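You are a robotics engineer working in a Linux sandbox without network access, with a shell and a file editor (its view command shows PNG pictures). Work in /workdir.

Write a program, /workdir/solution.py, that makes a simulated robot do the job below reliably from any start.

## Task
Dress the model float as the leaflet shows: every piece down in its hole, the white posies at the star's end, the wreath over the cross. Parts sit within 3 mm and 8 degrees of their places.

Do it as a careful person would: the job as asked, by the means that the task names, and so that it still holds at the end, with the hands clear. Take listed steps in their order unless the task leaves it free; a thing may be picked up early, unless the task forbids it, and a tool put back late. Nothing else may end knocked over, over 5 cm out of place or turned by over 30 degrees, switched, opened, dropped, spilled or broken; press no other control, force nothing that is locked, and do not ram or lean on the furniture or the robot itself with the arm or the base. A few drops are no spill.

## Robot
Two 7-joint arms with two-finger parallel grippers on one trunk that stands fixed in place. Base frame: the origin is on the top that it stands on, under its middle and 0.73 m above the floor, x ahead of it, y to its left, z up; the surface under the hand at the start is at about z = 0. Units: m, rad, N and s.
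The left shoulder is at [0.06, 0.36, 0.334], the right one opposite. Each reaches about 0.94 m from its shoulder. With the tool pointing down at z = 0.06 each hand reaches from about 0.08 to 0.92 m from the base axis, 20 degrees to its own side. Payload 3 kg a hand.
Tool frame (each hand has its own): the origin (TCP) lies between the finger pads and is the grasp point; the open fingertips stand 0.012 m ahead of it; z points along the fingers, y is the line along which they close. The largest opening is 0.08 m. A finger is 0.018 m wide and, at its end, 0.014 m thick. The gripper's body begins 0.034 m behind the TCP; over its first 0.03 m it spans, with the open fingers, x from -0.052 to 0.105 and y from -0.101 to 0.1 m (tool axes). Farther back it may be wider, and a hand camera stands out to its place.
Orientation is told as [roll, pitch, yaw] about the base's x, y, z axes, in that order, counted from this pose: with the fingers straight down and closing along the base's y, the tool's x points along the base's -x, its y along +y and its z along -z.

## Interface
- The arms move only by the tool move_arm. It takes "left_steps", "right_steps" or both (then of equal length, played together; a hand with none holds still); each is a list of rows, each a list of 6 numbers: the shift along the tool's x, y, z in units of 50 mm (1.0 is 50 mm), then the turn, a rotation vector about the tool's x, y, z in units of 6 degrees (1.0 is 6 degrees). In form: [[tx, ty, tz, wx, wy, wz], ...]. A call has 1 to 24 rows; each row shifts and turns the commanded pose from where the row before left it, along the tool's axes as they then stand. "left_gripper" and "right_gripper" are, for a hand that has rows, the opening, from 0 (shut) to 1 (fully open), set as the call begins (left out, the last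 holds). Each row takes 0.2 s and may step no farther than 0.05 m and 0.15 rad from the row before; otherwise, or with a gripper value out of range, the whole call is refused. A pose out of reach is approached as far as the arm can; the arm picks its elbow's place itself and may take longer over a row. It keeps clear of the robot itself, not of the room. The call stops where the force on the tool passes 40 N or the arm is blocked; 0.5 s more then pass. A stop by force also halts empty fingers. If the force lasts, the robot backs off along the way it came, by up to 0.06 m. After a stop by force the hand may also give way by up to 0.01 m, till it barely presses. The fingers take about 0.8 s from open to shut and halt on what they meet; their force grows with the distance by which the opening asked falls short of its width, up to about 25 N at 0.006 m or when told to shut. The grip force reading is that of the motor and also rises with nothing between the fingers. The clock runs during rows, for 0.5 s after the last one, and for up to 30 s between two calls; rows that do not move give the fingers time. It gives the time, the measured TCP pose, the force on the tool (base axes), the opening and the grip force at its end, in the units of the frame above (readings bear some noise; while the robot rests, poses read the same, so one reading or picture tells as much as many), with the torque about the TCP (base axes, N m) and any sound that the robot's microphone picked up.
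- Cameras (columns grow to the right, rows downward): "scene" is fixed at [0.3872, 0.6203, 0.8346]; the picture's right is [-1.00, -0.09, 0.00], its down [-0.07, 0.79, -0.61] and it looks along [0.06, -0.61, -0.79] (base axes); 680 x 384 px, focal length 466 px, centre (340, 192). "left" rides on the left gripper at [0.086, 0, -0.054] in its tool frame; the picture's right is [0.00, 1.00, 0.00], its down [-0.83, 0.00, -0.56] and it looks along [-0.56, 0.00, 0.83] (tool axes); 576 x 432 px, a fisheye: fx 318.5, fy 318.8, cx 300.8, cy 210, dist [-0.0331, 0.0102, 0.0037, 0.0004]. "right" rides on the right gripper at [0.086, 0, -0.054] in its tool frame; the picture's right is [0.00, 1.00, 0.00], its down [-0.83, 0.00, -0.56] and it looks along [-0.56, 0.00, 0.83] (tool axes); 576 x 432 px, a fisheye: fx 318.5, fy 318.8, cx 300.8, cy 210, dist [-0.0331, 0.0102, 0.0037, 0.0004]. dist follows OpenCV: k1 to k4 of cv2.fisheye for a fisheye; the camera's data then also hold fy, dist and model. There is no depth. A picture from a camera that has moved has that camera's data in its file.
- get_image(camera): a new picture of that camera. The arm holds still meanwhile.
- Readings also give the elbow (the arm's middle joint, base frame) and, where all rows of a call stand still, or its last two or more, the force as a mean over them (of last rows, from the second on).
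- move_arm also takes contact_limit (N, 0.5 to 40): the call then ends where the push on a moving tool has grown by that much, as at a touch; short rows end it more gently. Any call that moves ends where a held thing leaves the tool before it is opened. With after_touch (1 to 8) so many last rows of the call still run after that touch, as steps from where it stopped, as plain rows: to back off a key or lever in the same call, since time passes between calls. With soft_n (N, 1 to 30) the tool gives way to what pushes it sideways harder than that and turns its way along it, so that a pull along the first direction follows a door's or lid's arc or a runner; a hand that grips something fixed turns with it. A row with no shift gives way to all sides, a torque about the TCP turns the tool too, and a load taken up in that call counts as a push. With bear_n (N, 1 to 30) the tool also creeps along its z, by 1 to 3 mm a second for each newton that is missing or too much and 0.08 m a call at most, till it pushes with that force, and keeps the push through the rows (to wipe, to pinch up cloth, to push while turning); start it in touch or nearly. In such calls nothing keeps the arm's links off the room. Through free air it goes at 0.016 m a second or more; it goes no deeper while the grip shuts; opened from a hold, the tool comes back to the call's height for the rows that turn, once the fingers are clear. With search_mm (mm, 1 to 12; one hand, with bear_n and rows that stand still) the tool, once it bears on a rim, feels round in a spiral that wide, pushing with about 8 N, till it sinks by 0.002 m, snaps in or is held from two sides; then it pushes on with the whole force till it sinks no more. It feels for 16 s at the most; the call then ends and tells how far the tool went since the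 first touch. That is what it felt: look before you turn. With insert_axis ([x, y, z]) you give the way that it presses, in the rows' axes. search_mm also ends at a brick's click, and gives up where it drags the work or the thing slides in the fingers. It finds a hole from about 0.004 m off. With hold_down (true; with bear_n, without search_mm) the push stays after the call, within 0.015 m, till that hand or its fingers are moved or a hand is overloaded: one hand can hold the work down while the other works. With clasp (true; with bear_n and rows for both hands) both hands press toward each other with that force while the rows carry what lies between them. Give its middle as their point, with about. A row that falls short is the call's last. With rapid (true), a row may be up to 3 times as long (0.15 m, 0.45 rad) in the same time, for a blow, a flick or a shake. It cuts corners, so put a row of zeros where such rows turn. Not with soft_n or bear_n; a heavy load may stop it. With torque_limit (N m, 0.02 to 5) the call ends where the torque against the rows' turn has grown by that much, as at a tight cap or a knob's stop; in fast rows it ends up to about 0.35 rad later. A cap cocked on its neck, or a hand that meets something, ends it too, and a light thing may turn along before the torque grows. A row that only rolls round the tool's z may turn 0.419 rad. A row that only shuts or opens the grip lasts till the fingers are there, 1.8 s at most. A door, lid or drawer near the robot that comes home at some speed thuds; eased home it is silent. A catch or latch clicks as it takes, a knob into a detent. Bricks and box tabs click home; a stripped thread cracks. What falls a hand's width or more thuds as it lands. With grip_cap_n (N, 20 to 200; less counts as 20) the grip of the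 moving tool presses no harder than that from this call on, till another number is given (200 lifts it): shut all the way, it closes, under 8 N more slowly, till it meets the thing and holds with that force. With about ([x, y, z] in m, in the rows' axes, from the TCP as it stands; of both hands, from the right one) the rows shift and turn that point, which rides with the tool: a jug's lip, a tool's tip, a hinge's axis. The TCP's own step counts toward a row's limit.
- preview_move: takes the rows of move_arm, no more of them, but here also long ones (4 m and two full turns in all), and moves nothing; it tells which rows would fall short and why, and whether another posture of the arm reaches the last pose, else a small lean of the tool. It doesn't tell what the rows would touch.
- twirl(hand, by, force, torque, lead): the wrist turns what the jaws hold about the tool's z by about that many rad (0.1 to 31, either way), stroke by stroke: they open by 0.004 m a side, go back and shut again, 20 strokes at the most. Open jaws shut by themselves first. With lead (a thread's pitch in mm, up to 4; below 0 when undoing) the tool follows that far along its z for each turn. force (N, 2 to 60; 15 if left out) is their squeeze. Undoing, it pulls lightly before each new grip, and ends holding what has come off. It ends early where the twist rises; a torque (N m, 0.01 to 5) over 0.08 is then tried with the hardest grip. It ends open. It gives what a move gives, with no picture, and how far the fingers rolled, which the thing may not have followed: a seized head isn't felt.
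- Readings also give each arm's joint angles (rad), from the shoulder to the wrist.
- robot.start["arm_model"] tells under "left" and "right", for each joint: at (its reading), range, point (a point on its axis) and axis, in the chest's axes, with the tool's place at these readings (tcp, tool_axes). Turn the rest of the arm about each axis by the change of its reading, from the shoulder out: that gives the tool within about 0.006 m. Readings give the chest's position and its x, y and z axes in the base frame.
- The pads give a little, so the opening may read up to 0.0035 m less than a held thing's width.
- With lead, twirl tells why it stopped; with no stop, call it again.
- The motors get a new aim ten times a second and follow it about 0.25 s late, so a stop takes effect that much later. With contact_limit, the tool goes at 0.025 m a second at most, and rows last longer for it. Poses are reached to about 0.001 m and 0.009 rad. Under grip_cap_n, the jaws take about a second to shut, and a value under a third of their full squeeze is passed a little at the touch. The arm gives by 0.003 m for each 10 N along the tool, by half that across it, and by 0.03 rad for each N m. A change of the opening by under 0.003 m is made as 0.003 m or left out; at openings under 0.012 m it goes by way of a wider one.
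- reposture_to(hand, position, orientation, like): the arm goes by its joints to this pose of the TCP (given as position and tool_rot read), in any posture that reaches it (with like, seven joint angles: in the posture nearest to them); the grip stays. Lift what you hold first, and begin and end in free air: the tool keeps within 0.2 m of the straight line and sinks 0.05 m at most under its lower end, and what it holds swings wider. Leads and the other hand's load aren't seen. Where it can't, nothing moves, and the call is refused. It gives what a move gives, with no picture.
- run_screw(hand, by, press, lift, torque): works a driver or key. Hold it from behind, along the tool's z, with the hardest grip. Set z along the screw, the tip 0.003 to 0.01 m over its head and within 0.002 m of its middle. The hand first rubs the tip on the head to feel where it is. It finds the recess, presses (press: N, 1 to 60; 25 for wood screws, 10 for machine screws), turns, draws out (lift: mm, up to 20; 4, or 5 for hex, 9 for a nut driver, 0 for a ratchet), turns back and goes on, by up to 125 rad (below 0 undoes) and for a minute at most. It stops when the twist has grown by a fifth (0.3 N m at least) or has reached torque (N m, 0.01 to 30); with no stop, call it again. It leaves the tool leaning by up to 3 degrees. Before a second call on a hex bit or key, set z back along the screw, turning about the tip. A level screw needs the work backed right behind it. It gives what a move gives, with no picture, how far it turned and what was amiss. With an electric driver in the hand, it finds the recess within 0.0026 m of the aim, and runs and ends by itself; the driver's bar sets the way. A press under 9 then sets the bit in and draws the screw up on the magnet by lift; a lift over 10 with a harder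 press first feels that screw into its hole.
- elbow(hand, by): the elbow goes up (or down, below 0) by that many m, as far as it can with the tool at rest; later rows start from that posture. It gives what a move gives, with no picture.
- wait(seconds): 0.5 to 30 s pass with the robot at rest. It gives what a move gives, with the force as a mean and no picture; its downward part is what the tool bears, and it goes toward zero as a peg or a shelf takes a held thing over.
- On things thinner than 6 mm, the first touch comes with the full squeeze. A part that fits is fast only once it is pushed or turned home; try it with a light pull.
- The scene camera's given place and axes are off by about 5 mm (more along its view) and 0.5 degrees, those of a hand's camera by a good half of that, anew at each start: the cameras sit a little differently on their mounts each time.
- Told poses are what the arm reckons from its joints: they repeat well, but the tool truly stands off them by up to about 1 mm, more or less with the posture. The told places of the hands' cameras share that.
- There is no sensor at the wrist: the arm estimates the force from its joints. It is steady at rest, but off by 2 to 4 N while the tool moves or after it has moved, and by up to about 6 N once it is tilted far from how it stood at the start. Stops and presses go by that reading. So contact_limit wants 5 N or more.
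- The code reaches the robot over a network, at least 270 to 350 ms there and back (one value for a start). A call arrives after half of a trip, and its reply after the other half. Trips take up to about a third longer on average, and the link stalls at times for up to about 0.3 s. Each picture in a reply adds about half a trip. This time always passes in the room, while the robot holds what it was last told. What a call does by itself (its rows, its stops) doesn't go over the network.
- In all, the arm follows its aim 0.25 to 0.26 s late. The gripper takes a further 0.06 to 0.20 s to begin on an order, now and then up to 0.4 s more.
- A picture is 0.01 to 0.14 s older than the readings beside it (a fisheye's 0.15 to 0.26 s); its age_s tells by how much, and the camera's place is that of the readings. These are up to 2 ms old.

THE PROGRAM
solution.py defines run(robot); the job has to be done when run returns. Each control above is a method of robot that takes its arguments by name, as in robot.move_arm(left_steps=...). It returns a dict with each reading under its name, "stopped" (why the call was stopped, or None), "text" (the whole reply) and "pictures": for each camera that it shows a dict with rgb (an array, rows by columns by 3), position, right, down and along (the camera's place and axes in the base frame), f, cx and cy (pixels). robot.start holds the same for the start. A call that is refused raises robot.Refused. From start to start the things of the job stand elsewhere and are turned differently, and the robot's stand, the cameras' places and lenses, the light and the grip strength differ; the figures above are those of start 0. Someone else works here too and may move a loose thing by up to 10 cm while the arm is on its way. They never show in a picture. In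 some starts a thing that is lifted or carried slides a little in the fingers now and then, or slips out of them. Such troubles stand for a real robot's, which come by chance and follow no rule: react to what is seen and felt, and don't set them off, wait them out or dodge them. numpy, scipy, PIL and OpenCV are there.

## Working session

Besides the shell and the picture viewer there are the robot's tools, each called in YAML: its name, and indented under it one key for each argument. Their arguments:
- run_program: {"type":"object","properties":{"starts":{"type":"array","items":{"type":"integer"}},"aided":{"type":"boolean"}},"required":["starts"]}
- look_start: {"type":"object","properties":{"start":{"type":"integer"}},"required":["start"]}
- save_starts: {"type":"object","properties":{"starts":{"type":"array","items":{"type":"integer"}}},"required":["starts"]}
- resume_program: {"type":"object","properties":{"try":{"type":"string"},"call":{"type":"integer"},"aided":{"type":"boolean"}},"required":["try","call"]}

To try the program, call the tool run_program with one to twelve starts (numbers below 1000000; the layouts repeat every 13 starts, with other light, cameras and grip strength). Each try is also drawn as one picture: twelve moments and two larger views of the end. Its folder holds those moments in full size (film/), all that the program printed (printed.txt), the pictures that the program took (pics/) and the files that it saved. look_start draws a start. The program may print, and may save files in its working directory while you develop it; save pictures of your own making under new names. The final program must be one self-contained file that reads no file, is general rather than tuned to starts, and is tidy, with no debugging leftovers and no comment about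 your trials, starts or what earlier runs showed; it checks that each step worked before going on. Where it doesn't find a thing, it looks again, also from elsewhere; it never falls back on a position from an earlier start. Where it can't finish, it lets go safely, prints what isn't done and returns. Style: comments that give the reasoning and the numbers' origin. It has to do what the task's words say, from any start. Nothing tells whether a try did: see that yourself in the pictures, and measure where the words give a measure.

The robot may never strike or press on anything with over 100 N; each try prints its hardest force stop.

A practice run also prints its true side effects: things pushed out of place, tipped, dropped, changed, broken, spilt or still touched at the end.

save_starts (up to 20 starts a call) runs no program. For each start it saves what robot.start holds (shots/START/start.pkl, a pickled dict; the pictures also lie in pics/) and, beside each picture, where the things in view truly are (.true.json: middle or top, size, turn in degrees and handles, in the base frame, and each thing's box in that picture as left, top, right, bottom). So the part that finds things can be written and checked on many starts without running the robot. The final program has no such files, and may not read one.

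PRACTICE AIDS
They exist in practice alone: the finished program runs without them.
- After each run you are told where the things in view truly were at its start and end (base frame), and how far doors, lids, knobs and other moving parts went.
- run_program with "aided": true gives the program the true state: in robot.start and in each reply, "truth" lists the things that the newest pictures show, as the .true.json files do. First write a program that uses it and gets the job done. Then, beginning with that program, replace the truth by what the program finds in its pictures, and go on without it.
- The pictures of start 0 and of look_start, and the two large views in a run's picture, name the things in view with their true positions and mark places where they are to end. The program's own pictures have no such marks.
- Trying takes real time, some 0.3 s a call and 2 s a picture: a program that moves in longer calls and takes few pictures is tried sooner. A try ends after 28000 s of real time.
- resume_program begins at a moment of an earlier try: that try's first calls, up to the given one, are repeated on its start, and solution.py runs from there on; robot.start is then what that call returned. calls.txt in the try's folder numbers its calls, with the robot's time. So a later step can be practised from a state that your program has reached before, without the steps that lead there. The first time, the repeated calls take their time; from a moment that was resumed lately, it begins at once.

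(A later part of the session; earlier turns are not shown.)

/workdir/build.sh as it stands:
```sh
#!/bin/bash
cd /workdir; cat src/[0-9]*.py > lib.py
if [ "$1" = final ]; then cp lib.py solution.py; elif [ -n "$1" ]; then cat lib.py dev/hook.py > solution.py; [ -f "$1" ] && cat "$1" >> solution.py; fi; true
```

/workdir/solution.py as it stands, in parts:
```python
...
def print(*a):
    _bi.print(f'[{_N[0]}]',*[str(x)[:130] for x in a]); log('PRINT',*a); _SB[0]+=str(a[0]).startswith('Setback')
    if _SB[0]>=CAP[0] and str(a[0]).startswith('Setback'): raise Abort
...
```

```bash
cd /workdir; cat src/70_job.py | tail -n +331
```

```text
        arm.withdraw(raised(arm.tool, 0.03))
        self.look(arm)

    def close_on(self, arm, piece, site, opening, anyhow=False):
        """Grip the piece. With `anyhow`, a grip on a thinner part than planned will do to lay it down by."""
        arm.grip(0)
        # The pads give by up to 3.5 mm; a piece that is gripped askew may turn square only once it is lifted.
        as_planned = site.width - 6 * MM < arm.width
        if not (as_planned or anyhow and arm.width > THINNEST) or arm.width > max(site.width + 5 * MM, opening - 4 * MM):
            arm.grip(opening)
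            arm.withdraw(ahead(arm.tool, -RUN_IN))
            raise Trouble(f"the fingers didn't close on the {piece.kind} as they should")
        arm.load = Load(piece, arm.tool, site, opening)
        if not as_planned:
            arm.load.tries = []

    def push(self, push):
        arm, piece = push.arm, push.piece
        push = self.hover(push, lambda: self.choose_push(piece, [arm]))
        if not arm.feel_to([push.tool]):
            arm.withdraw(raised(arm.tool, 0.02))
            raise Trouble(f"the hand met something on its way down to the {piece.kind}")
        arm.feel_to([shifted(push.tool, push.stroke)])
        piece.T = shifted(piece.T, (arm.tool - push.tool)[:3, 3] * (1, 1, 0))
        back = shifted(arm.tool, -4 * MM * unit(push.stroke))
        arm.follow([back, raised(back, 0.03)], step=0.006, preview=False)
        self.find_again(piece)

    def lay_down(self, arm):
        scene, load = self.scene, arm.load
        tool = plan_rest(arm, load, scene.things, scene.table)
        scene.confirm([self.look_at(arm, spot(tool @ load.T, load.model.centre), heading_of(tool))])
        tool = plan_rest(arm, load, scene.things, scene.table)  # it may have slid on the way
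        self.go(arm, clear_above(tool, load, scene.heights(), 0.02), scene.heights(), work=tool)
        arm.feel_to([tool])
        piece, arm.load = arm.held, None
        scene.loose.append(piece)
        arm.grip(max(load.opening, arm.width + 2 * FINGER_GAP))
        arm.withdraw(raised(arm.tool, 0.04))
        self.find_again(piece)

    def hand_over(self, giver, give, take):
        """The other hand takes the piece by its head, from where its own camera sees it."""
        taker, load, site, heights = giver.other, giver.load, SITES[giver.load.kind][0], self.scene.safe_heights()
        planned, grip = load.T, inv(give @ load.T) @ take
        self.go(giver, give, heights)
        self.look(giver)
        if not sits_at(load.kind, load.T, planned, 2.5 * MM):
            return  # it has slid, so the meeting is planned anew
        piece, views = giver.held, []
        self.travel(taker, taker.solve(ahead(piece.T @ grip, -0.09)[None], taker.solve(take[None])[0])[0][0], heights, site.opening)
        try:
            for back in (0.035, 0):
                views.append(taker.look())
                fit = Fit(piece.model, giver.held.T, views, np.array([2.5 * MM] * 3 + [0.7 * DEG] * 3), spreads=(6, 4, 2, 1.5))
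                if fit.support < 0.35:
                    raise Hitch(f"the {load.kind} isn't where the {giver.side} hand should hold it")
                piece.T = fit.T if TURNS[load.kind] else turned_like(fit.T, piece.T, 0)
                if not taker.feel_to([ahead(piece.T @ grip, -back)]):
                    raise Hitch("the hands met")
            self.close_on(taker, piece, site, site.opening)
        except Trouble:
            del load.tries[len(load.tries) // 2:]  # after two or three such failures it is laid down
            taker.withdraw(ahead(take, -0.1), step=0.02)
            self.look(giver)
            raise
        giver.load = None
        giver.grip(load.opening + 4 * MM)
        giver.withdraw(ahead(giver.tool, -0.08), step=0.02)
        self.look(taker)

    # ------------------------------------------------------------ putting it in

    def choose_place(self, arm, load, places):
        """The first of the places that the load can be put into, and the tool's pose for that."""
        scene = self.scene
        for place in places:
            if place.kind == load.kind:
                goal = scene.goal(place)
                tool = plan_place(arm, load, goal, spot_map(scene.things, goal[:3, 3]), scene.heights())
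                if tool is not None:
                    return place, tool
        return None

    def measure_goal(self, place, view):
        """Where the piece is to end as this camera sees it; what carries it stands a little loose in its own hole."""
        scene = self.scene
        scene.confirm([view])
        if not place.on:
            return scene.goal(place)
        carrier = scene.seated[place.on]
        fit = Fit(carrier.model, carrier.T, [view], PLAY, carrier.T, scene.around(carrier), spreads=(4, 2, 1.5))
        return (fit.T if fit.support > 0.4 else carrier.T) @ inv(place.on.T) @ place.T

    def seat(self, arm, place, tool):
        scene, load = self.scene, arm.load
        scene.confirm([self.look_at(arm, scene.goal(place)[:3, 3], heading_of(tool))])
        if not (choice := self.choose_place(arm, load, [place])):
            return
        goal, tool = scene.goal(place), choice[1]
        near = spot_map(scene.things, goal[:3, 3])
        depth = -near.room(carry(goal, load.model.cloud), MM).min()  # how far it has to go in
        self.go(arm, clear_above(tool, load, scene.heights(), depth + 0.02), scene.heights(), work=tool)
        for lift in (depth + 4 * MM, -2 * MM):
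            goal = turned_like(self.measure_goal(place, self.look(arm)), arm.held.T, TURNS[load.kind])
            tool = goal @ flat_pose(0, 0, 0, load.tries[0] * DEG) @ inv(load.T)
            if load.doubts >= DOUBTS or not clearance(near, raised(tool, 6 * MM)[None], load.opening)[0]:
                return  # it has slid, so the way in is planned anew
            arm.feel_to([raised(tool, max(depth + 4 * MM, arm.tool[2, 3] - tool[2, 3])), raised(tool, lift)], step=0.02 if lift > 0 else 0.004)
        if arm.tool[2, 3] - tool[2, 3] > 5 * MM:  # on the rim it would stand 12 mm high
            if load.kind == "cross":  # it is so long that a spiral would tip it in the pads and leave its foot where it is
                arm.tap_for_hole(tool)
            else:
                arm.feel_for_hole()
        self.look(arm, expected=goal)
        load.tries.pop(0)
        # With its pin half way in, it drops home by itself; the spiral may have left it leaning in the pads.
        miss = inv(goal) @ arm.held.T
        if miss[2, 3] > 6.5 * MM or np.linalg.norm(miss[:2, 3]) > 8 * MM or miss[2, 2] < np.cos(15 * DEG):
            arm.withdraw(raised(arm.tool, depth + 0.02))
            raise Hitch(f"the {load.kind} doesn't go into its place")
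        self.let_go(arm, goal, near)
        scene.seat(place)

    def let_go(self, arm, goal, near):
        """Open as wide as there is room for, centre the fingers on the piece so that neither hooks it, and lift them off."""
        load, arm.load = arm.load, None
        piece = inv(arm.tool) @ goal
        centred = arm.tool @ pose(spot(piece, UP * inv(piece)[2, 3]) * (0, 1, 0))
        openings = np.minimum(load.opening + np.array([0, 5, 10]) * MM, OPEN)
        roomy = clearance(near, np.array([raised(centred, 2 * MM)] * 3), openings) >= 3 * MM
        own = carry(inv(centred) @ goal, load.model.cloud)  # too wide, the fingers would hold the cross by its drapes
        roomy &= [Model(gripper_solids(opening), spacing=None).distance(own).min() > 2 * MM for opening in openings]
        arm.grip(openings[roomy].max(initial=load.opening))
        arm.follow([centred, raised(centred, 0.05)], 0.0125, preview=False)
        if self.scene.shows(load.kind, goal, self.look(arm)):
            return
        arm.grip(0)
        if arm.width < THINNEST:
            raise Trouble(f"the {load.kind} didn't stay in its place")
        arm.load = load
        self.look(arm)
        raise Hitch(f"the {load.kind} has clung to a finger")

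    # ------------------------------------------------------------ the whole

    def due(self, step):
        """The step's open places that can be filled; after three setbacks another one comes first."""
        seated = self.scene.seated
        places = [place for place in PLACES if place.step == step and place not in seated and (not place.on or place.on in seated)]
        turn = self.setbacks // 3 % max(len(places), 1)
        return places[turn:] + places[:turn]

    def advance(self, places):
        """Do the next thing toward filling one of the places."""
        scene = self.scene
        if arm := next((arm for arm in self.arms if arm.load), None):
            wanted = arm.load.doubts < DOUBTS and arm.load.tries and any(place.kind == arm.load.kind for place in places)
            if wanted and (choice := self.choose_place(arm, arm.load, places)):
                self.seat(arm, *choice)
            elif wanted and (meetings := plan_handover(arm, arm.load, scene)):
                self.hand_over(arm, *meetings[RANDOM.integers(len(meetings)) if self.setbacks else 0])
            else:
                self.lay_down(arm)
            return
        pieces = [piece for piece in scene.loose if any(piece.kind == place.kind for place in places)]
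        if not pieces:
            self.setbacks += PATIENCE // 3  # three surveys that don't show it are enough
            raise Trouble(f"no {places[0].kind} is to be seen")
        move = self.choose_rescue(places) or self.choose_pick(pieces, places, self.arms)
        # A tight pick may be what failed, and any pick once the setbacks go on: so every other time a push comes first.
        if isinstance(move, Pick) and self.setbacks % 2 and (move.margin < 3 * MM or self.setbacks > 4):
            move = self.choose_push(move.piece, self.arms) or move
        for piece in pieces:
            move = move or self.choose_push(piece, self.arms) or self.choose_clearing(piece)
        if isinstance(move, Pick):
            self.take(move, places if move.piece in pieces else [])
        elif move:
            self.push(move)
        else:
            self.search(pieces[0].centre)
            raise Hitch(f"the {pieces[0].kind} can't be got at")

    def fill(self, step):
        """Fill the places of one step of the leaflet. After a trouble, and after every fourth hitch, the table is surveyed anew."""
        self.setbacks, self.tried, moves = 0, [], 0
        while self.setbacks < PATIENCE and moves < 3 * PATIENCE:
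            try:
                if not self.sure:
                    self.survey()
                if not (places := self.due(step)):
                    return
                self.advance(places)
                moves += 1
                if len(self.due(step)) < len(places):
                    self.setbacks, self.tried, moves = 0, [], 0
            except (Trouble, ValueError) as trouble:  # the latter is a fit that had nothing to go by
                print(f"Setback: {trouble}.")
                self.setbacks += 1
                self.sure = self.sure and isinstance(trouble, Hitch) and self.setbacks % 4 > 0

    def run(self):
        for _ in range(ROUNDS):
            for step in sorted({place.step for place in PLACES}):
                self.fill(step)
            with contextlib.suppress(Trouble):
                if self.scene and self.inspect():
                    break
            self.sure = False
        for arm in self.arms:
            with contextlib.suppress(Trouble):
                if arm.load:
                    self.lay_down(arm)
            with contextlib.suppress(Trouble):
                self.park(arm, arm.other.tool, UNSEEN)
        left_open = [place.kind for place in PLACES if not self.scene or place not in self.scene.seated]
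        print("Not in place: " + ", ".join(left_open) + "." if left_open else "The float is dressed.")


def run(robot):
    Job(robot).run()
```

```bash
cd /workdir; grep -n -E "WRIGGLE|REPLAN|NOPATH|Setback" runs/027_start97/log.txt | head -30; cp -r src bak/src_run027
```

```text
3:    WRIGGLE right [ 59. -58.  73.]
21:PRINT Setback: the lantern isn't where the right hand should hold it.
38:PRINT Setback: the lantern isn't where the right hand should hold it.
```

View /workdir/runs/027_start97/film.png

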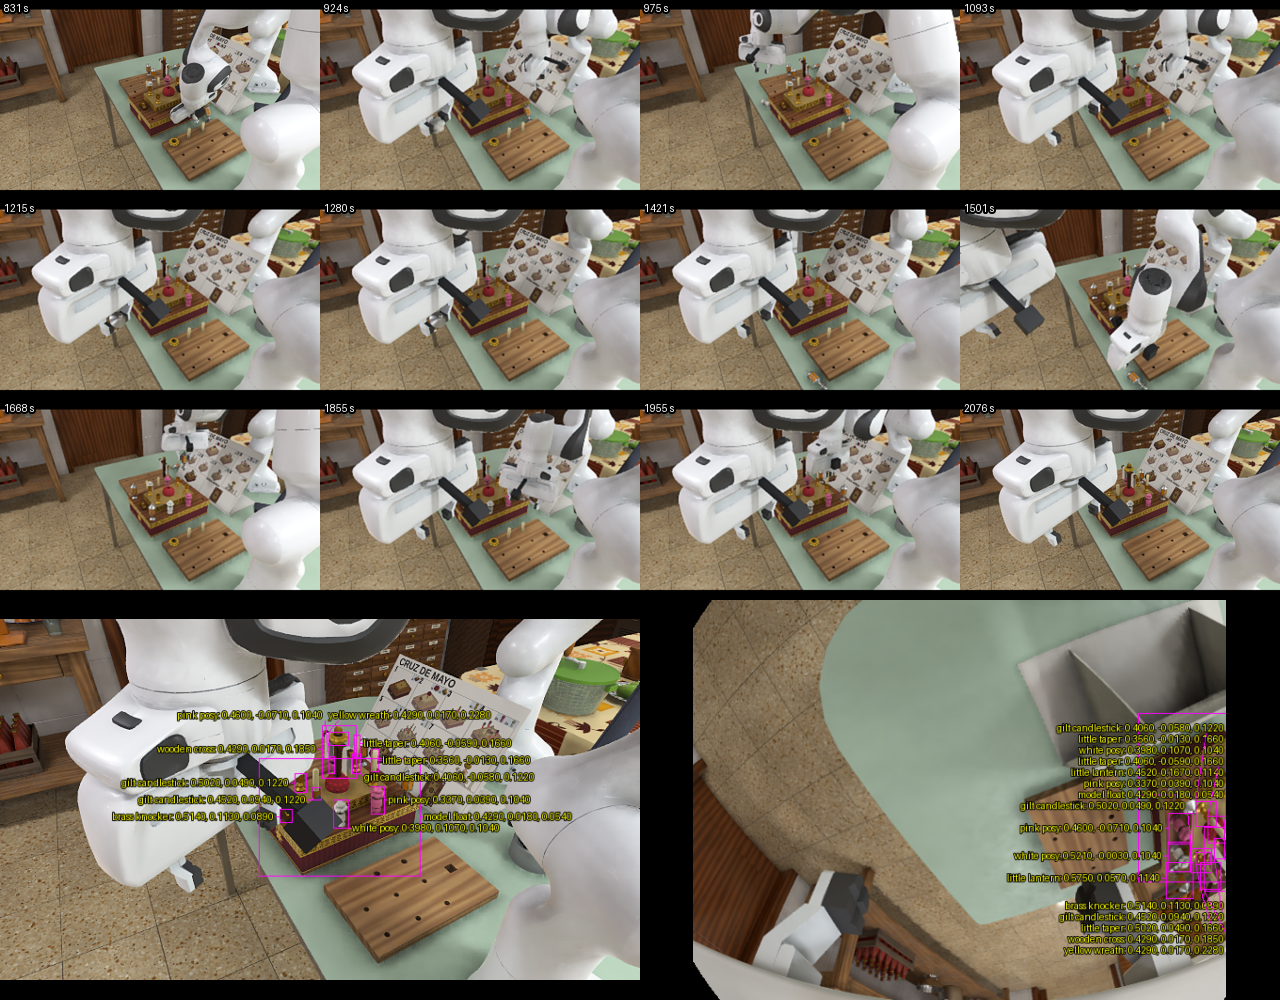

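```bash
cd /workdir; export OMP_NUM_THREADS=1 OPENBLAS_NUM_THREADS=1; ./build.sh; timeout 570 python -m dev.sim 22 12 2 8 2>&1 | tail -30
```

```text
start 22
   handover candlestick right
   MOVED lantern [ 41. 159.   0.] tilt 88
   handover candlestick right
   handover lantern right
The float is dressed.
22 robot t 1090 calls 384 repostures 112 cpu 123
start 12
   handover knocker right
   handover candlestick right
   MOVED candlestick [ 570. -440.    0.] tilt 94
   handover candlestick right
   MOVED lantern [ 42. 158.   0.] tilt 88
   handover lantern right
The float is dressed.
12 robot t 1159 calls 401 repostures 114 cpu 116
start 2
   handover knocker right
   handover candlestick right
   handover white posy right
   handover pink posy right
   handover lantern right
The float is dressed.
2 robot t 1101 calls 388 repostures 115 cpu 101
start 8
   handover knocker right
   handover pink posy right
The float is dressed.
8 robot t 1000 calls 341 repostures 89 cpu 84
```

```bash
cd /workdir; wc -l src/*; cat src/10_geometry.py; grep -n -i -E "start [0-9]|trial|run 0|earlier run|debug|TODO|open\(|pickle|imwrite|np\.load|truth" lib.py
```

```text
    95 src/10_geometry.py
   224 src/20_models.py
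   238 src/30_seeing.py
   133 src/45_clearance.py
   205 src/47_finding.py
   278 src/48_scene.py
   239 src/50_arms.py
   505 src/60_plans.py
   551 src/70_job.py
  2468 total
"""Dress the model float in the order of its leaflet.

The hand cameras find the float, the two boards and every piece by fitting
solid models of them to the pictures. Each piece is taken with a grip that
clears its neighbours, passed to the other hand if it lay on its side, measured
in the fingers, pushed into its hole and looked at again.

Lengths are metres, except in the models, which are written in millimetres.
A pose is a 4 x 4 matrix.
"""
import contextlib
import copy
import itertools

import cv2
import numpy as np
from scipy.spatial import ConvexHull
from scipy.spatial.transform import Rotation

MM = 0.001
DEG = np.pi / 180
UP = np.array([0.0, 0.0, 1.0])
OPEN = 0.08  # the largest opening
RANDOM = np.random.default_rng(0)
FINGERS_DOWN = np.diag([-1.0, 1.0, -1.0])  # the tool's axes at roll = pitch = yaw = 0


# ---------------------------------------------------------------- poses

def rot(vector):
    return Rotation.from_rotvec(vector).as_matrix()


def turn_of(matrix):
    return Rotation.from_matrix(matrix).as_rotvec()


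def unit(v):
    return v / (np.linalg.norm(v, axis=-1, keepdims=True) + 1e-12)


def pose(place=(0, 0, 0), axes=np.eye(3)):
    """One pose, or a stack of them if places or axes come as stacks."""
    place, axes = np.asarray(place, float), np.asarray(axes, float)
    out = np.zeros(np.broadcast_shapes(place.shape[:-1], axes.shape[:-2]) + (4, 4))
    out[..., :3, :3], out[..., :3, 3], out[..., 3, 3] = axes, place, 1
    return out


def flat_pose(x, y, z, yaw):
    return pose((x, y, z), rot(UP * yaw))


def inv(T):
    axes = np.swapaxes(T[..., :3, :3], -1, -2)
    return pose(-(axes @ T[..., :3, 3:])[..., 0], axes)


def carry(T, points):
    """The points, given in the frame T, in the frame that T is given in."""
    return points @ np.swapaxes(T[..., :3, :3], -1, -2) + T[..., None, :3, 3]


def spot(T, point):
    return T[..., :3, :3] @ np.asarray(point, float) + T[..., :3, 3]


def shifted(T, by):
    return pose(by) @ T


def raised(T, by):
    return shifted(T, UP * by)


def angle(a, b):
    return np.arccos(np.clip(np.sum(unit(a) * unit(b), axis=-1), -1, 1))


def swing(a, b):
    """The shortest rotation that brings direction a onto direction b."""
    return rot(unit(np.cross(a, b + np.array([1e-6, 2e-6, 0]))) * angle(a, b)[..., None])


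def turned_like(goal, T, turns):
    """The goal, spun about its z as near to T as a thing with so many like turns (0: a round one) allows."""
    change = inv(goal) @ T
    spin = np.arctan2(change[1, 0] - change[0, 1], change[0, 0] + change[1, 1])
    return goal @ flat_pose(0, 0, 0, np.round(spin * turns / (2 * np.pi)) * 2 * np.pi / turns if turns else spin)


def between(A, B, share):
    turn = rot(turn_of(B[:3, :3] @ A[:3, :3].T) * share)
    return pose(A[:3, 3] + share * (B[:3, 3] - A[:3, 3]), turn @ A[:3, :3])
```

```bash
cd /workdir; cat src/20_models.py
```

```text
# ---------------------------------------------------------------- solid models

# Each material's colour in hand camera pictures, as logarithms relative to the table's colour:
# the means of red/green, blue/green and brightness, their spreads, and the slopes of
# red/green with blue/green, red/green with brightness and blue/green with brightness.
COLOURS = {
    "table": (-0.01, 0.00, -0.10, 0.019, 0.024, 0.36, 0.11, 0.00, 0.05),
    "floor": (0.22, -0.11, 0.02, 0.021, 0.032, 0.24, -0.18, -0.04, 0.16),
    "board": (0.37, -0.24, -0.42, 0.026, 0.036, 0.32, -0.10, -0.05, 0.04),
    "deck": (0.49, -0.22, -0.59, 0.029, 0.077, 0.28, -0.41, -0.02, 0.24),
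    "tier": (0.26, -0.36, -0.10, 0.019, 0.045, 0.25, -0.10, -0.03, 0.16),
    "band": (0.35, -0.70, -0.71, 0.037, 0.149, 0.34, -0.17, -0.10, 0.51),
    "skirt": (0.76, 0.12, -1.32, 0.069, 0.055, 0.27, 0.41, -0.13, 0.15),
    "hole": (0.44, -0.61, -1.62, 0.141, 0.437, 0.53, -0.10, -0.16, -0.12),
    "gold": (0.35, -0.75, -0.55, 0.058, 0.209, 0.38, -0.13, -0.13, 0.38),
    "amber": (0.50, -0.68, -0.69, 0.038, 0.311, 0.27, -0.19, -0.03, 0.70),
    "pink": (0.75, 0.38, -0.29, 0.040, 0.047, 0.32, 0.97, -0.16, 0.08),
    "white": (0.13, 0.07, 0.05, 0.028, 0.033, 0.34, -0.20, -0.04, 0.10),
    "silver": (0.13, 0.06, -0.10, 0.033, 0.040, 0.40, -0.20, -0.04, 0.10),
    "mirroring": (0.07, 0.03, -0.23, 0.027, 0.028, 0.27, 0.00, 0.00, 0.00),
    "leaf": (0.10, 0.00, -1.00, 0.150, 0.100, 0.40, 0.00, 0.00, 0.00),
    "wax": (0.20, -0.16, -0.04, 0.027, 0.030, 0.31, -0.10, -0.11, 0.14),
    "red": (1.20, 0.18, -0.75, 0.063, 0.035, 0.30, 0.82, -0.15, 0.10),
    "yellow": (0.33, -0.94, -0.41, 0.022, 0.120, 0.28, -0.04, -0.06, 0.30),
    "walnut": (0.45, -0.19, -1.09, 0.059, 0.114, 0.33, -0.55, -0.04, 0.30),
}
MATERIAL = {name: i for i, name in enumerate([*COLOURS, "paper", "robot", "anything"])}
# How far (mm) petals, studs, facets and fringes stand off the models' outlines; other materials are true to 0.3 mm.
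ROUGHNESS = {"red": 1.0, "pink": 1.0, "white": 0.8, "leaf": 1.0, "yellow": 0.6, "amber": 0.8, "skirt": 2.5}


def box(material, x, y, z):
    """x and y are ranges or half widths, z is a range."""
    x, y = [(-v, v) if np.isscalar(v) else v for v in (x, y)]
    return material, np.array(list(itertools.product(x, y, z)), float)


def lathe(material, profile, at=(0, 0), sides=16):
    """A convex turned body from its (height, radius) outline."""
    a = np.arange(sides) * 2 * np.pi / sides
    grow = 2 / (1 + np.cos(np.pi / sides))  # the polygon straddles the true circle
    return material, np.array([(at[0] + grow * r * c, at[1] + grow * r * s, z)
                               for z, r in profile for c, s in zip(np.cos(a), np.sin(a))])


def loft(material, layers):
    """A convex body through rectangles, each (height, half x, half y)."""
    return material, np.array([(*corner, z) for z, x, y in layers for corner in four(x, y)], float)


def four(x, y):
    return [(sx * x, sy * y) for sy in (-1, 1) for sx in (-1, 1)]


def round_hole(x, y, z, radius):
    """A hole is drawn as a dark skin on the face that it is in."""
    return lathe("hole", [(z - 0.02, radius), (z + 0.02, radius)], (x, y), 12)


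def square_hole(x, y, z, half_x, half_y):
    return box("hole", (x - half_x, x + half_x), (y - half_y, y + half_y), (z - 0.02, z + 0.02))


def all_round(count):
    """Directions spread evenly over a sphere, along a golden-angle spiral."""
    z, a = np.linspace(-1, 1, count), np.arange(count) * 2.39996
    return np.stack([np.sqrt(1 - z * z) * np.cos(a), np.sqrt(1 - z * z) * np.sin(a), z], 1)


SIDES = all_round(90)


class Model:
    """A thing made of convex solids. With a spacing (mm), it also gets the points that finding it needs."""

    def __init__(self, solids, spacing=4):
        planes, starts, edges, facets = [], [], [], []
        for index, (material, corners) in enumerate(solids):
            hull = ConvexHull(corners * MM)
            starts.append(sum(len(p) for p in planes))
            planes.append(np.unique(hull.equations.round(7), axis=0))
            for face, (triangle, others) in enumerate(zip(hull.simplices, hull.neighbors)):
                normal = hull.equations[face, :3]
                facets.append((*hull.points[triangle], normal, [index] * 3))
                for k, other in enumerate(others):
                    if face < other and normal @ hull.equations[other, :3] < 0.99999:
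                        edges.append((*hull.points[np.delete(triangle, k)], normal, hull.equations[other, :3],
                                      [ROUGHNESS.get(material, 0.3) * MM] * 3))
        self.planes, self.starts, self.edges = np.vstack(planes), np.array(starts), np.array(edges)
        self.materials = np.array([MATERIAL[name] for name, _ in solids])
        self.corners = np.vstack([corners for _, corners in solids]) * MM
        self.centre = (self.corners.min(0) + self.corners.max(0)) / 2
        self.radius = np.linalg.norm(self.corners - self.centre, axis=1).max()
        if spacing:
            self.sample_skin(np.array(facets, float), 240 if self.radius < 0.1 else 2000)
            self.sample_edges(spacing * MM)
            self.find_rests()

    def sample_skin(self, facets, count):
        """Points spread evenly over the outer skin, and the area that each shows toward each of SIDES."""
        random = np.random.default_rng(0)
        area = np.linalg.norm(np.cross(facets[:, 1] - facets[:, 0], facets[:, 2] - facets[:, 0]), axis=1) / 2
        chosen = facets[random.choice(len(facets), 4 * count, p=area / area.sum())]
        points = np.einsum("ni,nij->nj", random.dirichlet(np.ones(3), len(chosen)), chosen[:, :3])
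        outer = self.distance(points + chosen[:, 3] * 0.1 * MM) > 0
        self.skin, chosen = points[outer][:count], chosen[outer][:count]
        self.skin_materials = self.materials[chosen[:, 4, 0].astype(int)]
        self.shown = np.maximum(SIDES @ chosen[:, 3].T, 0) * area.sum() * outer.mean() / count
        for shown, side in zip(self.shown, SIDES):
            eye = self.centre + side * 8 * self.radius
            shown *= self.cast(np.eye(4), eye, unit(self.skin - eye))[0] > np.linalg.norm(self.skin - eye, axis=1) - MM

    def sample_edges(self, spacing):
        """Points along the edges, for clearances; of those in one cell the outermost stays."""
        points = np.vstack([np.linspace(a, b, int(np.linalg.norm(b - a) / spacing) + 2) for a, b in self.edges[:, :2]])
        points = points[np.argsort(-np.linalg.norm(points - self.centre, axis=1))]
        points = points[self.distance(points) > -0.3 * MM]
        self.cloud = points[np.unique(np.floor(points / spacing), axis=0, return_index=True)[1]]

    def find_rests(self):
        """The poses in which it can lie on a level face with its centre over the origin; the first is in a hole."""
        faces, weight = ConvexHull(self.corners).equations, self.skin.mean(0) * (0, 0, 1)
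        height = -(faces[:, :3] @ weight + faces[:, 3])
        feet = weight + faces[:, :3] * height[:, None]
        stable = np.flatnonzero((feet @ faces[:, :3].T + faces[:, 3]).max(1) < 1e-6)
        alike = np.round(np.stack([faces[stable, 2] * 20, height[stable] / MM / 2], 1))
        faces = faces[stable[np.unique(alike, axis=0, return_index=True)[1]]]
        rests = pose(np.outer(-faces[:, 3], UP), swing(faces[:, :3], -UP))
        self.rests = np.concatenate([np.eye(4)[None], shifted(rests, spot(rests, self.centre) * (-1, -1, 0))])

    def distance(self, points):
        """At most the distance from the model; below zero inside it."""
        outside = points @ self.planes[:, :3].T + self.planes[:, 3]
        return np.maximum.reduceat(outside, self.starts, axis=-1).min(-1)

    def tops(self, T, xy):
        """The model's highest point over each place, -inf where it isn't."""
        normals = self.planes[:, :3] @ T[:3, :3].T
        slope = np.where(np.abs(normals[:, 2]) < 1e-6, 1e-6, normals[:, 2])
        meet = (-(xy @ normals[:, :2].T + self.planes[:, 3] - normals @ T[:3, 3]) / slope).astype(np.float32)
        top = np.minimum.reduceat(np.where(slope > 0, meet, np.inf), self.starts, axis=1)
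        bottom = np.maximum.reduceat(np.where(slope < 0, meet, -np.inf), self.starts, axis=1)
        return np.where(top >= bottom, top, -np.inf).max(1)

    def cast(self, T, origin, rays):
        """How far each ray goes till it meets the model at pose T, and the material there."""
        origin, rays = spot(inv(T), origin), rays @ T[:3, :3]
        depth, material = np.full(len(rays), np.inf), np.full(len(rays), -1)
        to_centre = self.centre - origin
        near = np.flatnonzero((rays @ to_centre) ** 2 > to_centre @ to_centre - self.radius ** 2)
        height = (self.planes[:, :3] @ origin + self.planes[:, 3]).astype(np.float32)
        for part in np.array_split(near, 1 + len(near) * len(height) // 400000):
            slope = (rays[part] @ self.planes[:, :3].T + 1e-12).astype(np.float32)
            meet = -height / slope
            enter = np.maximum.reduceat(np.where(slope < 0, meet, -np.inf), self.starts, axis=1)
            leave = np.minimum.reduceat(np.where(slope > 0, meet, np.inf), self.starts, axis=1)
            enter[(enter > leave) | (enter < 0)] = np.inf
            depth[part], material[part] = enter.min(1), self.materials[enter.argmin(1)]
        return depth, np.where(np.isfinite(depth), material, -1)


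# All sizes are the kit's own, measured from hand camera pictures of its parts.
# The float's frame lies on the table under its middle; the star's end, which
# has the knocker's slot, is at -y.
DECK, TIER, BOARD_TOP, MOUND = 80, 108, 20, 29
LANTERN_HOLES, POSY_HOLES, STICK_HOLES, SLOT = four(83, 127), four(83, 46), four(34, 72), (0, -127)
FLOAT = Model(
    [box("skirt", 102, 147, (0, 58)), box("band", 105, 150, (58, DECK - 0.3)), box("deck", 105, 150, (DECK - 0.3, DECK)),
     box("band", 56, 95, (DECK, TIER - 0.3)), box("tier", 56, 95, (TIER - 0.3, TIER)),
     square_hole(0, 0, TIER, 9.5, 9.5), square_hole(*SLOT, DECK, 9.5, 4.5)]
    + [round_hole(x, y, DECK, 4.8) for x, y in LANTERN_HOLES + POSY_HOLES]
    + [round_hole(x, y, TIER, 4.8) for x, y in STICK_HOLES], spacing=6)
BOARD = Model([box("board", 90, 140, (0, BOARD_TOP))], spacing=6)
BOARD_HOLES = [(x, y) for x in (-62, 0, 62) for y in (-102, -34, 34, 102)]
# The leaflet, an A3 card, leans back by 30 degrees over its folded foot; its frame lies in the middle of the fold.
LEAFLET = Model([("paper", np.array([(x, y, z) for x in (-212, 212) for y, z in ((0, 0), (150, 260), (153, 258), (3, 0))], float)),
                 box("paper", 212, (0, 190), (0, 1))], spacing=8)
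# The robot's own fixed parts in the base frame: the trunk's post with its foot and plate, and the arms' feet.
STAND_SOLIDS = [lathe("robot", [(0, 50), (60, 50)], (10, 3)), box("robot", (-65, 65), 35, (60, 130)),
                lathe("robot", [(130, 26), (900, 26)])] + [solid for y in (-360, 360) for solid in (
                    box("robot", (-60, 80), (y - 92, y + 92), (0, 25)), box("robot", (-90, 60), (y - 70, y + 70), (25, 110)),
                    lathe("robot", [(0, 73), (30, 73), (140, 58)], (60, y)), lathe("robot", [(140, 58), (390, 58)], (60, y)))]
STAND = Model(STAND_SOLIDS, spacing=None)

# A piece's frame has z along its axis and its origin where it rests on the
# face that it is stuck into; its pin is below that.
PIN = [(-12, 2.5), (-10, 4), (0, 4)]


def posy(colour):
    return Model([lathe("silver", PIN), lathe(colour, [(0, 10.7), (3, 10.7), (8, 6)]),
                  lathe(colour, [(8, 6), (13, 11), (26, 11), (30, 8.5)]), lathe(colour, [(30, 8.5), (35, 11.5)]),
                  lathe("leaf", [(35, 12), (37, 12)]), lathe(colour, [(37, 11.5), (40, 14), (46, 14), (48.5, 10)]),
                  lathe(colour, [(48.5, 8), (51, 9.5), (55, 9), (58.5, 4)])])


MODELS = {
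    "mound": Model([box("board", 8.8, 8.8, (-12, 0)),
                    lathe("red", [(0, 26.2), (6, 26.8), (12, 26.1), (18, 24.9), (24, 20.1), (MOUND, 14.3)], sides=20),
                    square_hole(0, 0, MOUND, 6.4, 6.4)]),
    "knocker": Model([box("gold", 8.8, 3.8, (-12, 0)), box("walnut", 21, 9, (0, 5)),
                      loft("gold", [(5, 18.3, 6), (13, 18.3, 6), (15.5, 14.5, 6), (18.4, 7, 6)]),
                      loft("gold", [(18.4, 7, 6), (25, 6.5, 6), (28, 3.5, 6)])]),
    "candlestick": Model([lathe("gold", PIN), lathe("gold", [(0, 11.6), (4, 11.6), (9, 4.5)]),
                          lathe("gold", [(9, 4.5), (12, 7.4), (18, 4)]),
                          lathe("gold", [(18, 4), (23.4, 9.3), (40, 9.3)]), round_hole(0, 0, 40, 7.1)]),
    "white posy": posy("white"),
    "pink posy": posy("pink"),
    "lantern": Model([lathe("silver", PIN), lathe("silver", [(0, 12), (3, 12), (9, 4.5)]),
                      lathe("silver", [(9, 4.5), (20, 4.5)]), lathe("silver", [(20, 4.5), (24.7, 12.8), (27, 12.8)]),
                      lathe("amber", [(27, 12.3), (56, 12.3)]), lathe("silver", [(56, 14.2), (61, 14.2), (71, 2.3)]),
                      lathe("silver", [(71, 2), (75, 3.2), (79, 0.6)], sides=8)]),
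    "taper": Model([lathe("wax", [(-14, 4.3), (-12, 6), (43.5, 6), (45.5, 4)])]),
    "cross": Model([box("walnut", 6, 6, (-14, 112)), box("walnut", 49, 6, (80, 92)),
                    loft("gold", [(111, 6.5, 6.5), (118, 6.5, 6.5), (126, 2, 2)])]
                   + [box("gold", (s * 49, s * 54), 6.5, (79.5, 92.5)) for s in (-1, 1)]
                   + [box("white", (s * 28, s * 40), 7, (80, 93)) for s in (-1, 1)]
                   + [box("white", (s * 28, s * 40.5), (t * 6, t * 7), (35, 80)) for s, t in four(1, 1)]),
    "wreath": Model([lathe("yellow", [(0, 15.3), (14, 15.3)]), lathe("yellow", [(3, 15), (5.5, 19.2), (8.5, 19.2), (11, 15)]),
                     round_hole(0, 0, 0, 9.4), round_hole(0, 0, 14, 9.4)]),
}

TURNS = {kind: {"mound": 4, "knocker": 2, "cross": 2}.get(kind, 0) for kind in MODELS}  # like turns in a circle; 0: round
```

```bash
cd /workdir; ./build.sh final; python - <<'E'
import ast,sys
src=open('solution.py').read()
t=ast.parse(src)
names=[n.name for n in ast.walk(t) if isinstance(n,(ast.FunctionDef,ast.ClassDef))]
import re
for n in sorted(set(names)):
    if len(re.findall(r'\b'+n+r'\b',src))<2: print('unused',n)
for n in re.findall(r'^([A-Z_]{3,}) *=',src,re.M):
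    if len(re.findall(r'\b'+n+r'\b',src))<2: print('unused const',n)
print(len(src.splitlines()), max(len(l) for l in src.splitlines()))
E
python -m pyflakes solution.py 2>&1 | head; df -h /workdir | tail -1; du -sh runs
```

```text
2468 143
python3.13: No module named pyflakes
/dev/vda        252G   15G   67G  18% /
12G	runs
```

run_program:
  starts: [104,105,106,107,108,109,110]

```text
start 104: the program ran to its end; ended at 1086 s after 712 calls; force stops 0; side effects: none; picture: runs/028_start104/film.png
truly, at the start (base frame, m): model float middle [0.446, -0.024, 0.054], turned 136.0 degrees; white posy middle [0.717, -0.156, 0.044], turned 135.0 degrees; pink posy middle [0.661, -0.347, 0.013], turned 97.0 degrees; brass knocker middle [0.629, -0.068, 0.029], turned 135.0 degrees; gilt candlestick middle [0.669, -0.204, 0.034], turned 135.0 degrees; gilt candlestick middle [0.777, -0.211, 0.026], turned 21.0 degrees; little taper middle [0.581, -0.116, 0.037], turned 135.0 degrees; little lantern middle [0.621, -0.252, 0.054], turned 135.0 degrees; little lantern middle [0.577, -0.208, 0.054], turned 135.0 degrees; little taper middle [0.533, -0.164, 0.037], turned 135.0 degrees; wooden cross middle [0.529, -0.256, 0.076], turned 135.0 degrees; yellow wreath middle [0.334, 0.187, 0.027], turned 132.0 degrees; pink posy middle [0.292, 0.233, 0.044], turned 132.0 degrees; white posy middle [0.25, 0.279, 0.044], turned 132.0 degrees; little taper middle [0.283, 0.142, 0.037], turned 132.0 degrees; gilt candlestick middle [0.242, 0.188, 0.034], turned 132.0 degrees
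truly, at the end (base frame, m): model float middle [0.446, -0.024, 0.054], turned 136.0 degrees; white posy middle [0.537, -0.049, 0.104], turned 158.0 degrees; pink posy middle [0.355, 0.002, 0.104], turned 19.0 degrees; brass knocker middle [0.535, 0.067, 0.089], turned 136.0 degrees; gilt candlestick middle [0.472, 0.052, 0.122], turned 165.0 degrees; gilt candlestick middle [0.521, 0.004, 0.122], turned 41.0 degrees; little taper middle [0.522, 0.004, 0.166], turned 150.0 degrees; little lantern middle [0.594, 0.009, 0.114], turned 156.0 degrees; little lantern middle [0.476, 0.125, 0.114], turned 165.0 degrees; little taper middle [0.472, 0.051, 0.166], turned 144.0 degrees; wooden cross middle [0.446, -0.024, 0.185], turned 136.0 degrees; yellow wreath middle [0.447, -0.024, 0.228], turned 99.0 degrees; pink posy middle [0.473, -0.114, 0.104], turned 89.0 degrees; white posy middle [0.419, 0.067, 0.104], turned 101.0 degrees; little taper middle [0.372, -0.052, 0.166], turned 99.0 degrees; gilt candlestick middle [0.42, -0.098, 0.122], turned 81.0 degrees
The float is dressed.

start 105: the program ran to its end; ended at 1671 s after 1039 calls; force stops 0; side effects: none; picture: runs/028_start105/film.png
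truly, at the start (base frame, m): model float middle [0.406, -0.005, 0.054], turned 134.0 degrees; white posy middle [0.685, -0.256, 0.013], turned -24.0 degrees; pink posy middle [0.649, -0.331, 0.013], turned -177.0 degrees; brass knocker middle [0.629, -0.068, 0.029], turned 135.0 degrees; gilt candlestick middle [0.572, -0.386, 0.011], turned 26.0 degrees; gilt candlestick middle [0.738, -0.237, 0.026], turned -144.0 degrees; little taper middle [0.581, -0.116, 0.037], turned 135.0 degrees; little lantern middle [0.621, -0.252, 0.054], turned 135.0 degrees; little lantern middle [0.577, -0.208, 0.054], turned 135.0 degrees; little taper middle [0.533, -0.164, 0.037], turned 135.0 degrees; wooden cross middle [0.529, -0.256, 0.076], turned 135.0 degrees; yellow wreath middle [0.356, 0.205, 0.027], turned 135.0 degrees; pink posy middle [0.313, 0.249, 0.044], turned 135.0 degrees; white posy middle [0.269, 0.293, 0.044], turned 135.0 degrees; little taper middle [0.308, 0.157, 0.037], turned 135.0 degrees; gilt candlestick middle [0.257, 0.032, 0.016], turned 67.0 degrees
truly, at the end (base frame, m): model float middle [0.406, -0.005, 0.054], turned 134.0 degrees; white posy middle [0.381, 0.087, 0.104], turned -102.0 degrees; pink posy middle [0.315, 0.022, 0.104], turned 157.0 degrees; brass knocker middle [0.496, 0.084, 0.089], turned 134.0 degrees; gilt candlestick middle [0.331, -0.031, 0.122], turned -154.0 degrees; gilt candlestick middle [0.482, 0.021, 0.122], turned -112.0 degrees; little taper middle [0.482, 0.021, 0.166], turned 150.0 degrees; little lantern middle [0.555, 0.025, 0.114], turned 154.0 degrees; little lantern middle [0.439, 0.143, 0.114], turned 165.0 degrees; little taper middle [0.434, 0.07, 0.166], turned 151.0 degrees; wooden cross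 middle [0.406, -0.006, 0.185], turned 133.0 degrees; yellow wreath middle [0.405, -0.006, 0.228], turned 136.0 degrees; pink posy middle [0.431, -0.096, 0.104], turned 85.0 degrees; white posy middle [0.497, -0.032, 0.104], turned 83.0 degrees; little taper middle [0.331, -0.031, 0.166], turned 104.0 degrees; gilt candlestick middle [0.379, -0.079, 0.122], turned 17.0 degrees
Setback: the knocker has slipped out of the fingers.
Setback: the right hand didn't get to its aim: stopped in row 3 (right hand): the held thing left the tool; the commanded pose is now the measured one.
The float is dressed.

start 106: the program ran to its end; ended at 1472 s after 924 calls; force stops 0; side effects: none; picture: runs/028_start106/film.png
truly, at the start (base frame, m): model float middle [0.399, -0.036, 0.054], turned 150.0 degrees; white posy middle [0.684, -0.294, 0.013], turned 168.0 degrees; pink posy middle [0.657, -0.346, 0.013], turned -99.0 degrees; brass knocker middle [0.69, -0.004, 0.009], turned -42.0 degrees; gilt candlestick middle [0.736, -0.223, 0.026], turned -63.0 degrees; gilt candlestick middle [0.765, -0.188, 0.026], turned -125.0 degrees; little taper middle [0.581, -0.116, 0.037], turned 135.0 degrees; little lantern middle [0.621, -0.252, 0.054], turned 135.0 degrees; little lantern middle [0.577, -0.208, 0.054], turned 135.0 degrees; little taper middle [0.533, -0.164, 0.037], turned 135.0 degrees; wooden cross middle [0.529, -0.256, 0.076], turned 135.0 degrees; yellow wreath middle [0.346, 0.19, 0.027], turned 133.0 degrees; pink posy middle [0.304, 0.235, 0.044], turned 133.0 degrees; white posy middle [0.261, 0.28, 0.044], turned 133.0 degrees; little taper middle [0.296, 0.143, 0.037], turned 133.0 degrees; gilt candlestick middle [0.254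, 0.189, 0.034], turned 133.0 degrees
truly, at the end (base frame, m): model float middle [0.399, -0.036, 0.054], turned 150.0 degrees; white posy middle [0.351, 0.046, 0.104], turned -127.0 degrees; pink posy middle [0.304, -0.034, 0.104], turned -166.0 degrees; brass knocker middle [0.463, 0.074, 0.089], turned 150.0 degrees; gilt candlestick middle [0.465, 0.01, 0.122], turned -35.0 degrees; gilt candlestick middle [0.406, 0.044, 0.122], turned -89.0 degrees; little taper middle [0.465, 0.01, 0.166], turned 144.0 degrees; little lantern middle [0.535, 0.032, 0.114], turned 165.0 degrees; little lantern middle [0.392, 0.116, 0.114], turned 177.0 degrees; little taper middle [0.406, 0.044, 0.166], turned -155.0 degrees; wooden cross middle [0.399, -0.035, 0.185], turned 149.0 degrees; yellow wreath middle [0.399, -0.034, 0.228], turned 109.0 degrees; pink posy middle [0.448, -0.117, 0.104], turned 97.0 degrees; white posy middle [0.494, -0.038, 0.104], turned 95.0 degrees; little taper middle [0.332, -0.081, 0.166], turned 129.0 degrees; gilt candlestick middle [0.392, -0.116, 0.122], turned 98.0 degrees
Setback: the hands met.
Setback: the hands met.
Setback: the board isn't where it was.
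The float is dressed.

start 107: the program ran to its end; ended at 1230 s after 759 calls; force stops 0; side effects: none; picture: runs/028_start107/film.png
truly, at the start (base frame, m): model float middle [0.451, 0.031, 0.054], turned -60.0 degrees; white posy middle [0.64, -0.332, 0.013], turned 169.0 degrees; pink posy middle [0.744, -0.237, 0.013], turned 153.0 degrees; brass knocker middle [0.752, -0.068, 0.009], turned -51.0 degrees; gilt candlestick middle [0.703, -0.275, 0.026], turned -49.0 degrees; gilt candlestick middle [0.625, -0.16, 0.034], turned 135.0 degrees; little taper middle [0.581, -0.116, 0.037], turned 135.0 degrees; little lantern middle [0.621, -0.252, 0.054], turned 135.0 degrees; little lantern middle [0.577, -0.208, 0.054], turned 135.0 degrees; little taper middle [0.533, -0.164, 0.037], turned 135.0 degrees; wooden cross middle [0.529, -0.256, 0.076], turned 135.0 degrees; yellow wreath middle [0.356, 0.205, 0.027], turned 135.0 degrees; pink posy middle [0.313, 0.249, 0.044], turned 135.0 degrees; white posy middle [0.269, 0.293, 0.044], turned 135.0 degrees; little taper middle [0.308, 0.157, 0.037], turned 135.0 degrees; gilt candlestick middle [0.264, 0.201, 0.034], turned 135.0 degrees
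truly, at the end (base frame, m): model float middle [0.451, 0.031, 0.054], turned -60.0 degrees; white posy middle [0.452, -0.064, 0.104], turned -116.0 degrees; pink posy middle [0.532, -0.018, 0.104], turned 143.0 degrees; brass knocker middle [0.341, -0.032, 0.089], turned -60.0 degrees; gilt candlestick middle [0.372, 0.025, 0.122], turned -1.0 degrees; gilt candlestick middle [0.406, -0.033, 0.122], turned 163.0 degrees; little taper middle [0.372, 0.025, 0.166], turned 161.0 degrees; little lantern middle [0.3, 0.04, 0.114], turned -178.0 degrees; little lantern middle [0.382, -0.104, 0.114], turned 153.0 degrees; little taper middle [0.406, -0.033, 0.166], turned 153.0 degrees; wooden cross middle [0.451, 0.031, 0.185], turned 120.0 degrees; yellow wreath middle [0.451, 0.031, 0.228], turned 128.0 degrees; pink posy middle [0.45, 0.126, 0.104], turned 122.0 degrees; white posy middle [0.37, 0.08, 0.104], turned 119.0 degrees; little taper middle [0.53, 0.038, 0.166], turned 126.0 degrees; gilt candlestick middle [0.531, 0.038, 0.122], turned 100.0 degrees
Setback: the right hand can't reach its aim.
The float is dressed.

start 108: the program ran to its end; ended at 1101 s after 724 calls; force stops 0; side effects: none; picture: runs/028_start108/film.png
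truly, at the start (base frame, m): model float middle [0.434, 0.013, 0.054], turned 140.0 degrees; white posy middle [0.663, -0.297, 0.013], turned -63.0 degrees; pink posy middle [0.601, -0.369, 0.013], turned 38.0 degrees; brass knocker middle [0.629, -0.068, 0.029], turned 135.0 degrees; gilt candlestick middle [0.718, -0.261, 0.026], turned -135.0 degrees; gilt candlestick middle [0.765, -0.197, 0.026], turned 179.0 degrees; little taper middle [0.581, -0.116, 0.037], turned 135.0 degrees; little lantern middle [0.621, -0.252, 0.054], turned 135.0 degrees; little lantern middle [0.456, -0.161, 0.041], turned -101.0 degrees; little taper middle [0.533, -0.164, 0.037], turned 135.0 degrees; wooden cross middle [0.529, -0.256, 0.076], turned 135.0 degrees; yellow wreath middle [0.355, 0.175, 0.027], turned 136.0 degrees; pink posy middle [0.31, 0.218, 0.044], turned 136.0 degrees; white posy middle [0.26, 0.387, 0.013], turned 139.0 degrees; little taper middle [0.308, 0.126, 0.037], turned 136.0 degrees; gilt candlestick middle [0.181, 0.261, 0.026], turned -58.0 degrees
truly, at the end (base frame, m): model float middle [0.434, 0.013, 0.054], turned 140.0 degrees; white posy middle [0.4, 0.102, 0.104], turned -87.0 degrees; pink posy middle [0.341, 0.032, 0.104], turned -37.0 degrees; brass knocker middle [0.516, 0.11, 0.089], turned 140.0 degrees; gilt candlestick middle [0.506, 0.046, 0.122], turned -107.0 degrees; gilt candlestick middle [0.454, 0.091, 0.122], turned -147.0 degrees; little taper middle [0.506, 0.046, 0.166], turned 151.0 degrees; little lantern middle [0.579, 0.056, 0.114], turned 167.0 degrees; little lantern middle [0.288, -0.03, 0.114], turned -79.0 degrees; little taper middle [0.454, 0.091, 0.166], turned -172.0 degrees; wooden cross middle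 [0.433, 0.014, 0.185], turned 139.0 degrees; yellow wreath middle [0.433, 0.012, 0.228], turned 139.0 degrees; pink posy middle [0.467, -0.076, 0.104], turned 93.0 degrees; white posy middle [0.526, -0.005, 0.104], turned -95.0 degrees; little taper middle [0.361, -0.019, 0.166], turned 123.0 degrees; gilt candlestick middle [0.361, -0.019, 0.122], turned -59.0 degrees
The float is dressed.

start 109: the program ran to its end; ended at 1231 s after 770 calls; force stops 0; side effects: none; picture: runs/028_start109/film.png
truly, at the start (base frame, m): model float middle [0.384, -0.036, 0.054], turned 130.0 degrees; white posy middle [0.658, -0.312, 0.013], turned 96.0 degrees; pink posy middle [0.787, -0.203, 0.013], turned -69.0 degrees; brass knocker middle [0.548, -0.065, 0.009], turned -148.0 degrees; gilt candlestick middle [0.669, -0.204, 0.034], turned 135.0 degrees; gilt candlestick middle [0.579, -0.38, 0.026], turned -125.0 degrees; little taper middle [0.581, -0.116, 0.037], turned 135.0 degrees; little lantern middle [0.621, -0.252, 0.054], turned 135.0 degrees; little lantern middle [0.577, -0.208, 0.054], turned 135.0 degrees; little taper middle [0.533, -0.164, 0.037], turned 135.0 degrees; wooden cross middle [0.529, -0.256, 0.076], turned 135.0 degrees; yellow wreath middle [0.354, 0.201, 0.027], turned 136.0 degrees; pink posy middle [0.309, 0.244, 0.044], turned 136.0 degrees; white posy middle [0.265, 0.287, 0.044], turned 136.0 degrees; little taper middle [0.307, 0.152, 0.037], turned 136.0 degrees; gilt candlestick middle [0.262, 0.195, 0.034], turned 136.0 degrees
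truly, at the end (base frame, m): model float middle [0.384, -0.036, 0.054], turned 130.0 degrees; white posy middle [0.365, 0.056, 0.104], turned -16.0 degrees; pink posy middle [0.296, -0.003, 0.104], turned 114.0 degrees; brass knocker middle [0.481, 0.045, 0.089], turned -50.0 degrees; gilt candlestick middle [0.417, 0.036, 0.122], turned 167.0 degrees; gilt candlestick middle [0.461, -0.016, 0.122], turned -83.0 degrees; little taper middle [0.461, -0.016, 0.166], turned 142.0 degrees; little lantern middle [0.534, -0.018, 0.114], turned 159.0 degrees; little lantern middle [0.427, 0.108, 0.114], turned 169.0 degrees; little taper middle [0.351, -0.109, 0.166], turned 95.0 degrees; wooden cross middle [0.383, -0.037, 0.185], turned 130.0 degrees; yellow wreath middle [0.384, -0.037, 0.228], turned 110.0 degrees; pink posy middle [0.403, -0.13, 0.104], turned 99.0 degrees; white posy middle [0.473, -0.07, 0.104], turned 90.0 degrees; little taper middle [0.307, -0.057, 0.166], turned 112.0 degrees; gilt candlestick middle [0.351, -0.109, 0.122], turned 102.0 degrees
The float is dressed.

start 110: the program ran to its end; ended at 1276 s after 811 calls; force stops 0; side effects: none; picture: runs/028_start110/film.png
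truly, at the start (base frame, m): model float middle [0.429, 0.018, 0.054], turned 138.0 degrees; white posy middle [0.717, -0.156, 0.044], turned 135.0 degrees; pink posy middle [0.704, -0.24, 0.013], turned -17.0 degrees; brass knocker middle [0.575, -0.025, 0.009], turned 28.0 degrees; gilt candlestick middle [0.647, -0.329, 0.026], turned 178.0 degrees; gilt candlestick middle [0.625, -0.16, 0.034], turned 135.0 degrees; little taper middle [0.581, -0.116, 0.037], turned 135.0 degrees; little lantern middle [0.621, -0.252, 0.054], turned 135.0 degrees; little lantern middle [0.577, -0.208, 0.054], turned 135.0 degrees; little taper middle [0.533, -0.164, 0.037], turned 135.0 degrees; wooden cross middle [0.529, -0.256, 0.076], turned 135.0 degrees; yellow wreath middle [0.353, 0.212, 0.027], turned 137.0 degrees; pink posy middle [0.364, 0.316, 0.013], turned -36.0 degrees; white posy middle [0.3, 0.072, 0.027], turned 147.0 degrees; little taper middle [0.307, 0.162, 0.037], turned 137.0 degrees; gilt candlestick middle [0.261, 0.204, 0.034], turned 137.0 degrees
truly, at the end (base frame, m): model float middle [0.429, 0.018, 0.054], turned 138.0 degrees; white posy middle [0.521, -0.003, 0.104], turned 161.0 degrees; pink posy middle [0.336, 0.039, 0.104], turned 2.0 degrees; brass knocker middle [0.514, 0.112, 0.089], turned -42.0 degrees; gilt candlestick middle [0.502, 0.048, 0.122], turned -154.0 degrees; gilt candlestick middle [0.452, 0.095, 0.122], turned 163.0 degrees; little taper middle [0.502, 0.048, 0.166], turned 149.0 degrees; little lantern middle [0.575, 0.058, 0.114], turned 149.0 degrees; little lantern middle [0.451, 0.168, 0.114], turned 157.0 degrees; little taper middle [0.451, 0.095, 0.166], turned -180.0 degrees; wooden cross middle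 [0.429, 0.017, 0.185], turned 138.0 degrees; yellow wreath middle [0.43, 0.017, 0.228], turned 129.0 degrees; pink posy middle [0.46, -0.072, 0.104], turned 62.0 degrees; white posy middle [0.398, 0.107, 0.104], turned 93.0 degrees; little taper middle [0.355, -0.012, 0.166], turned 124.0 degrees; gilt candlestick middle [0.406, -0.058, 0.122], turned 103.0 degrees
The float is dressed.
```

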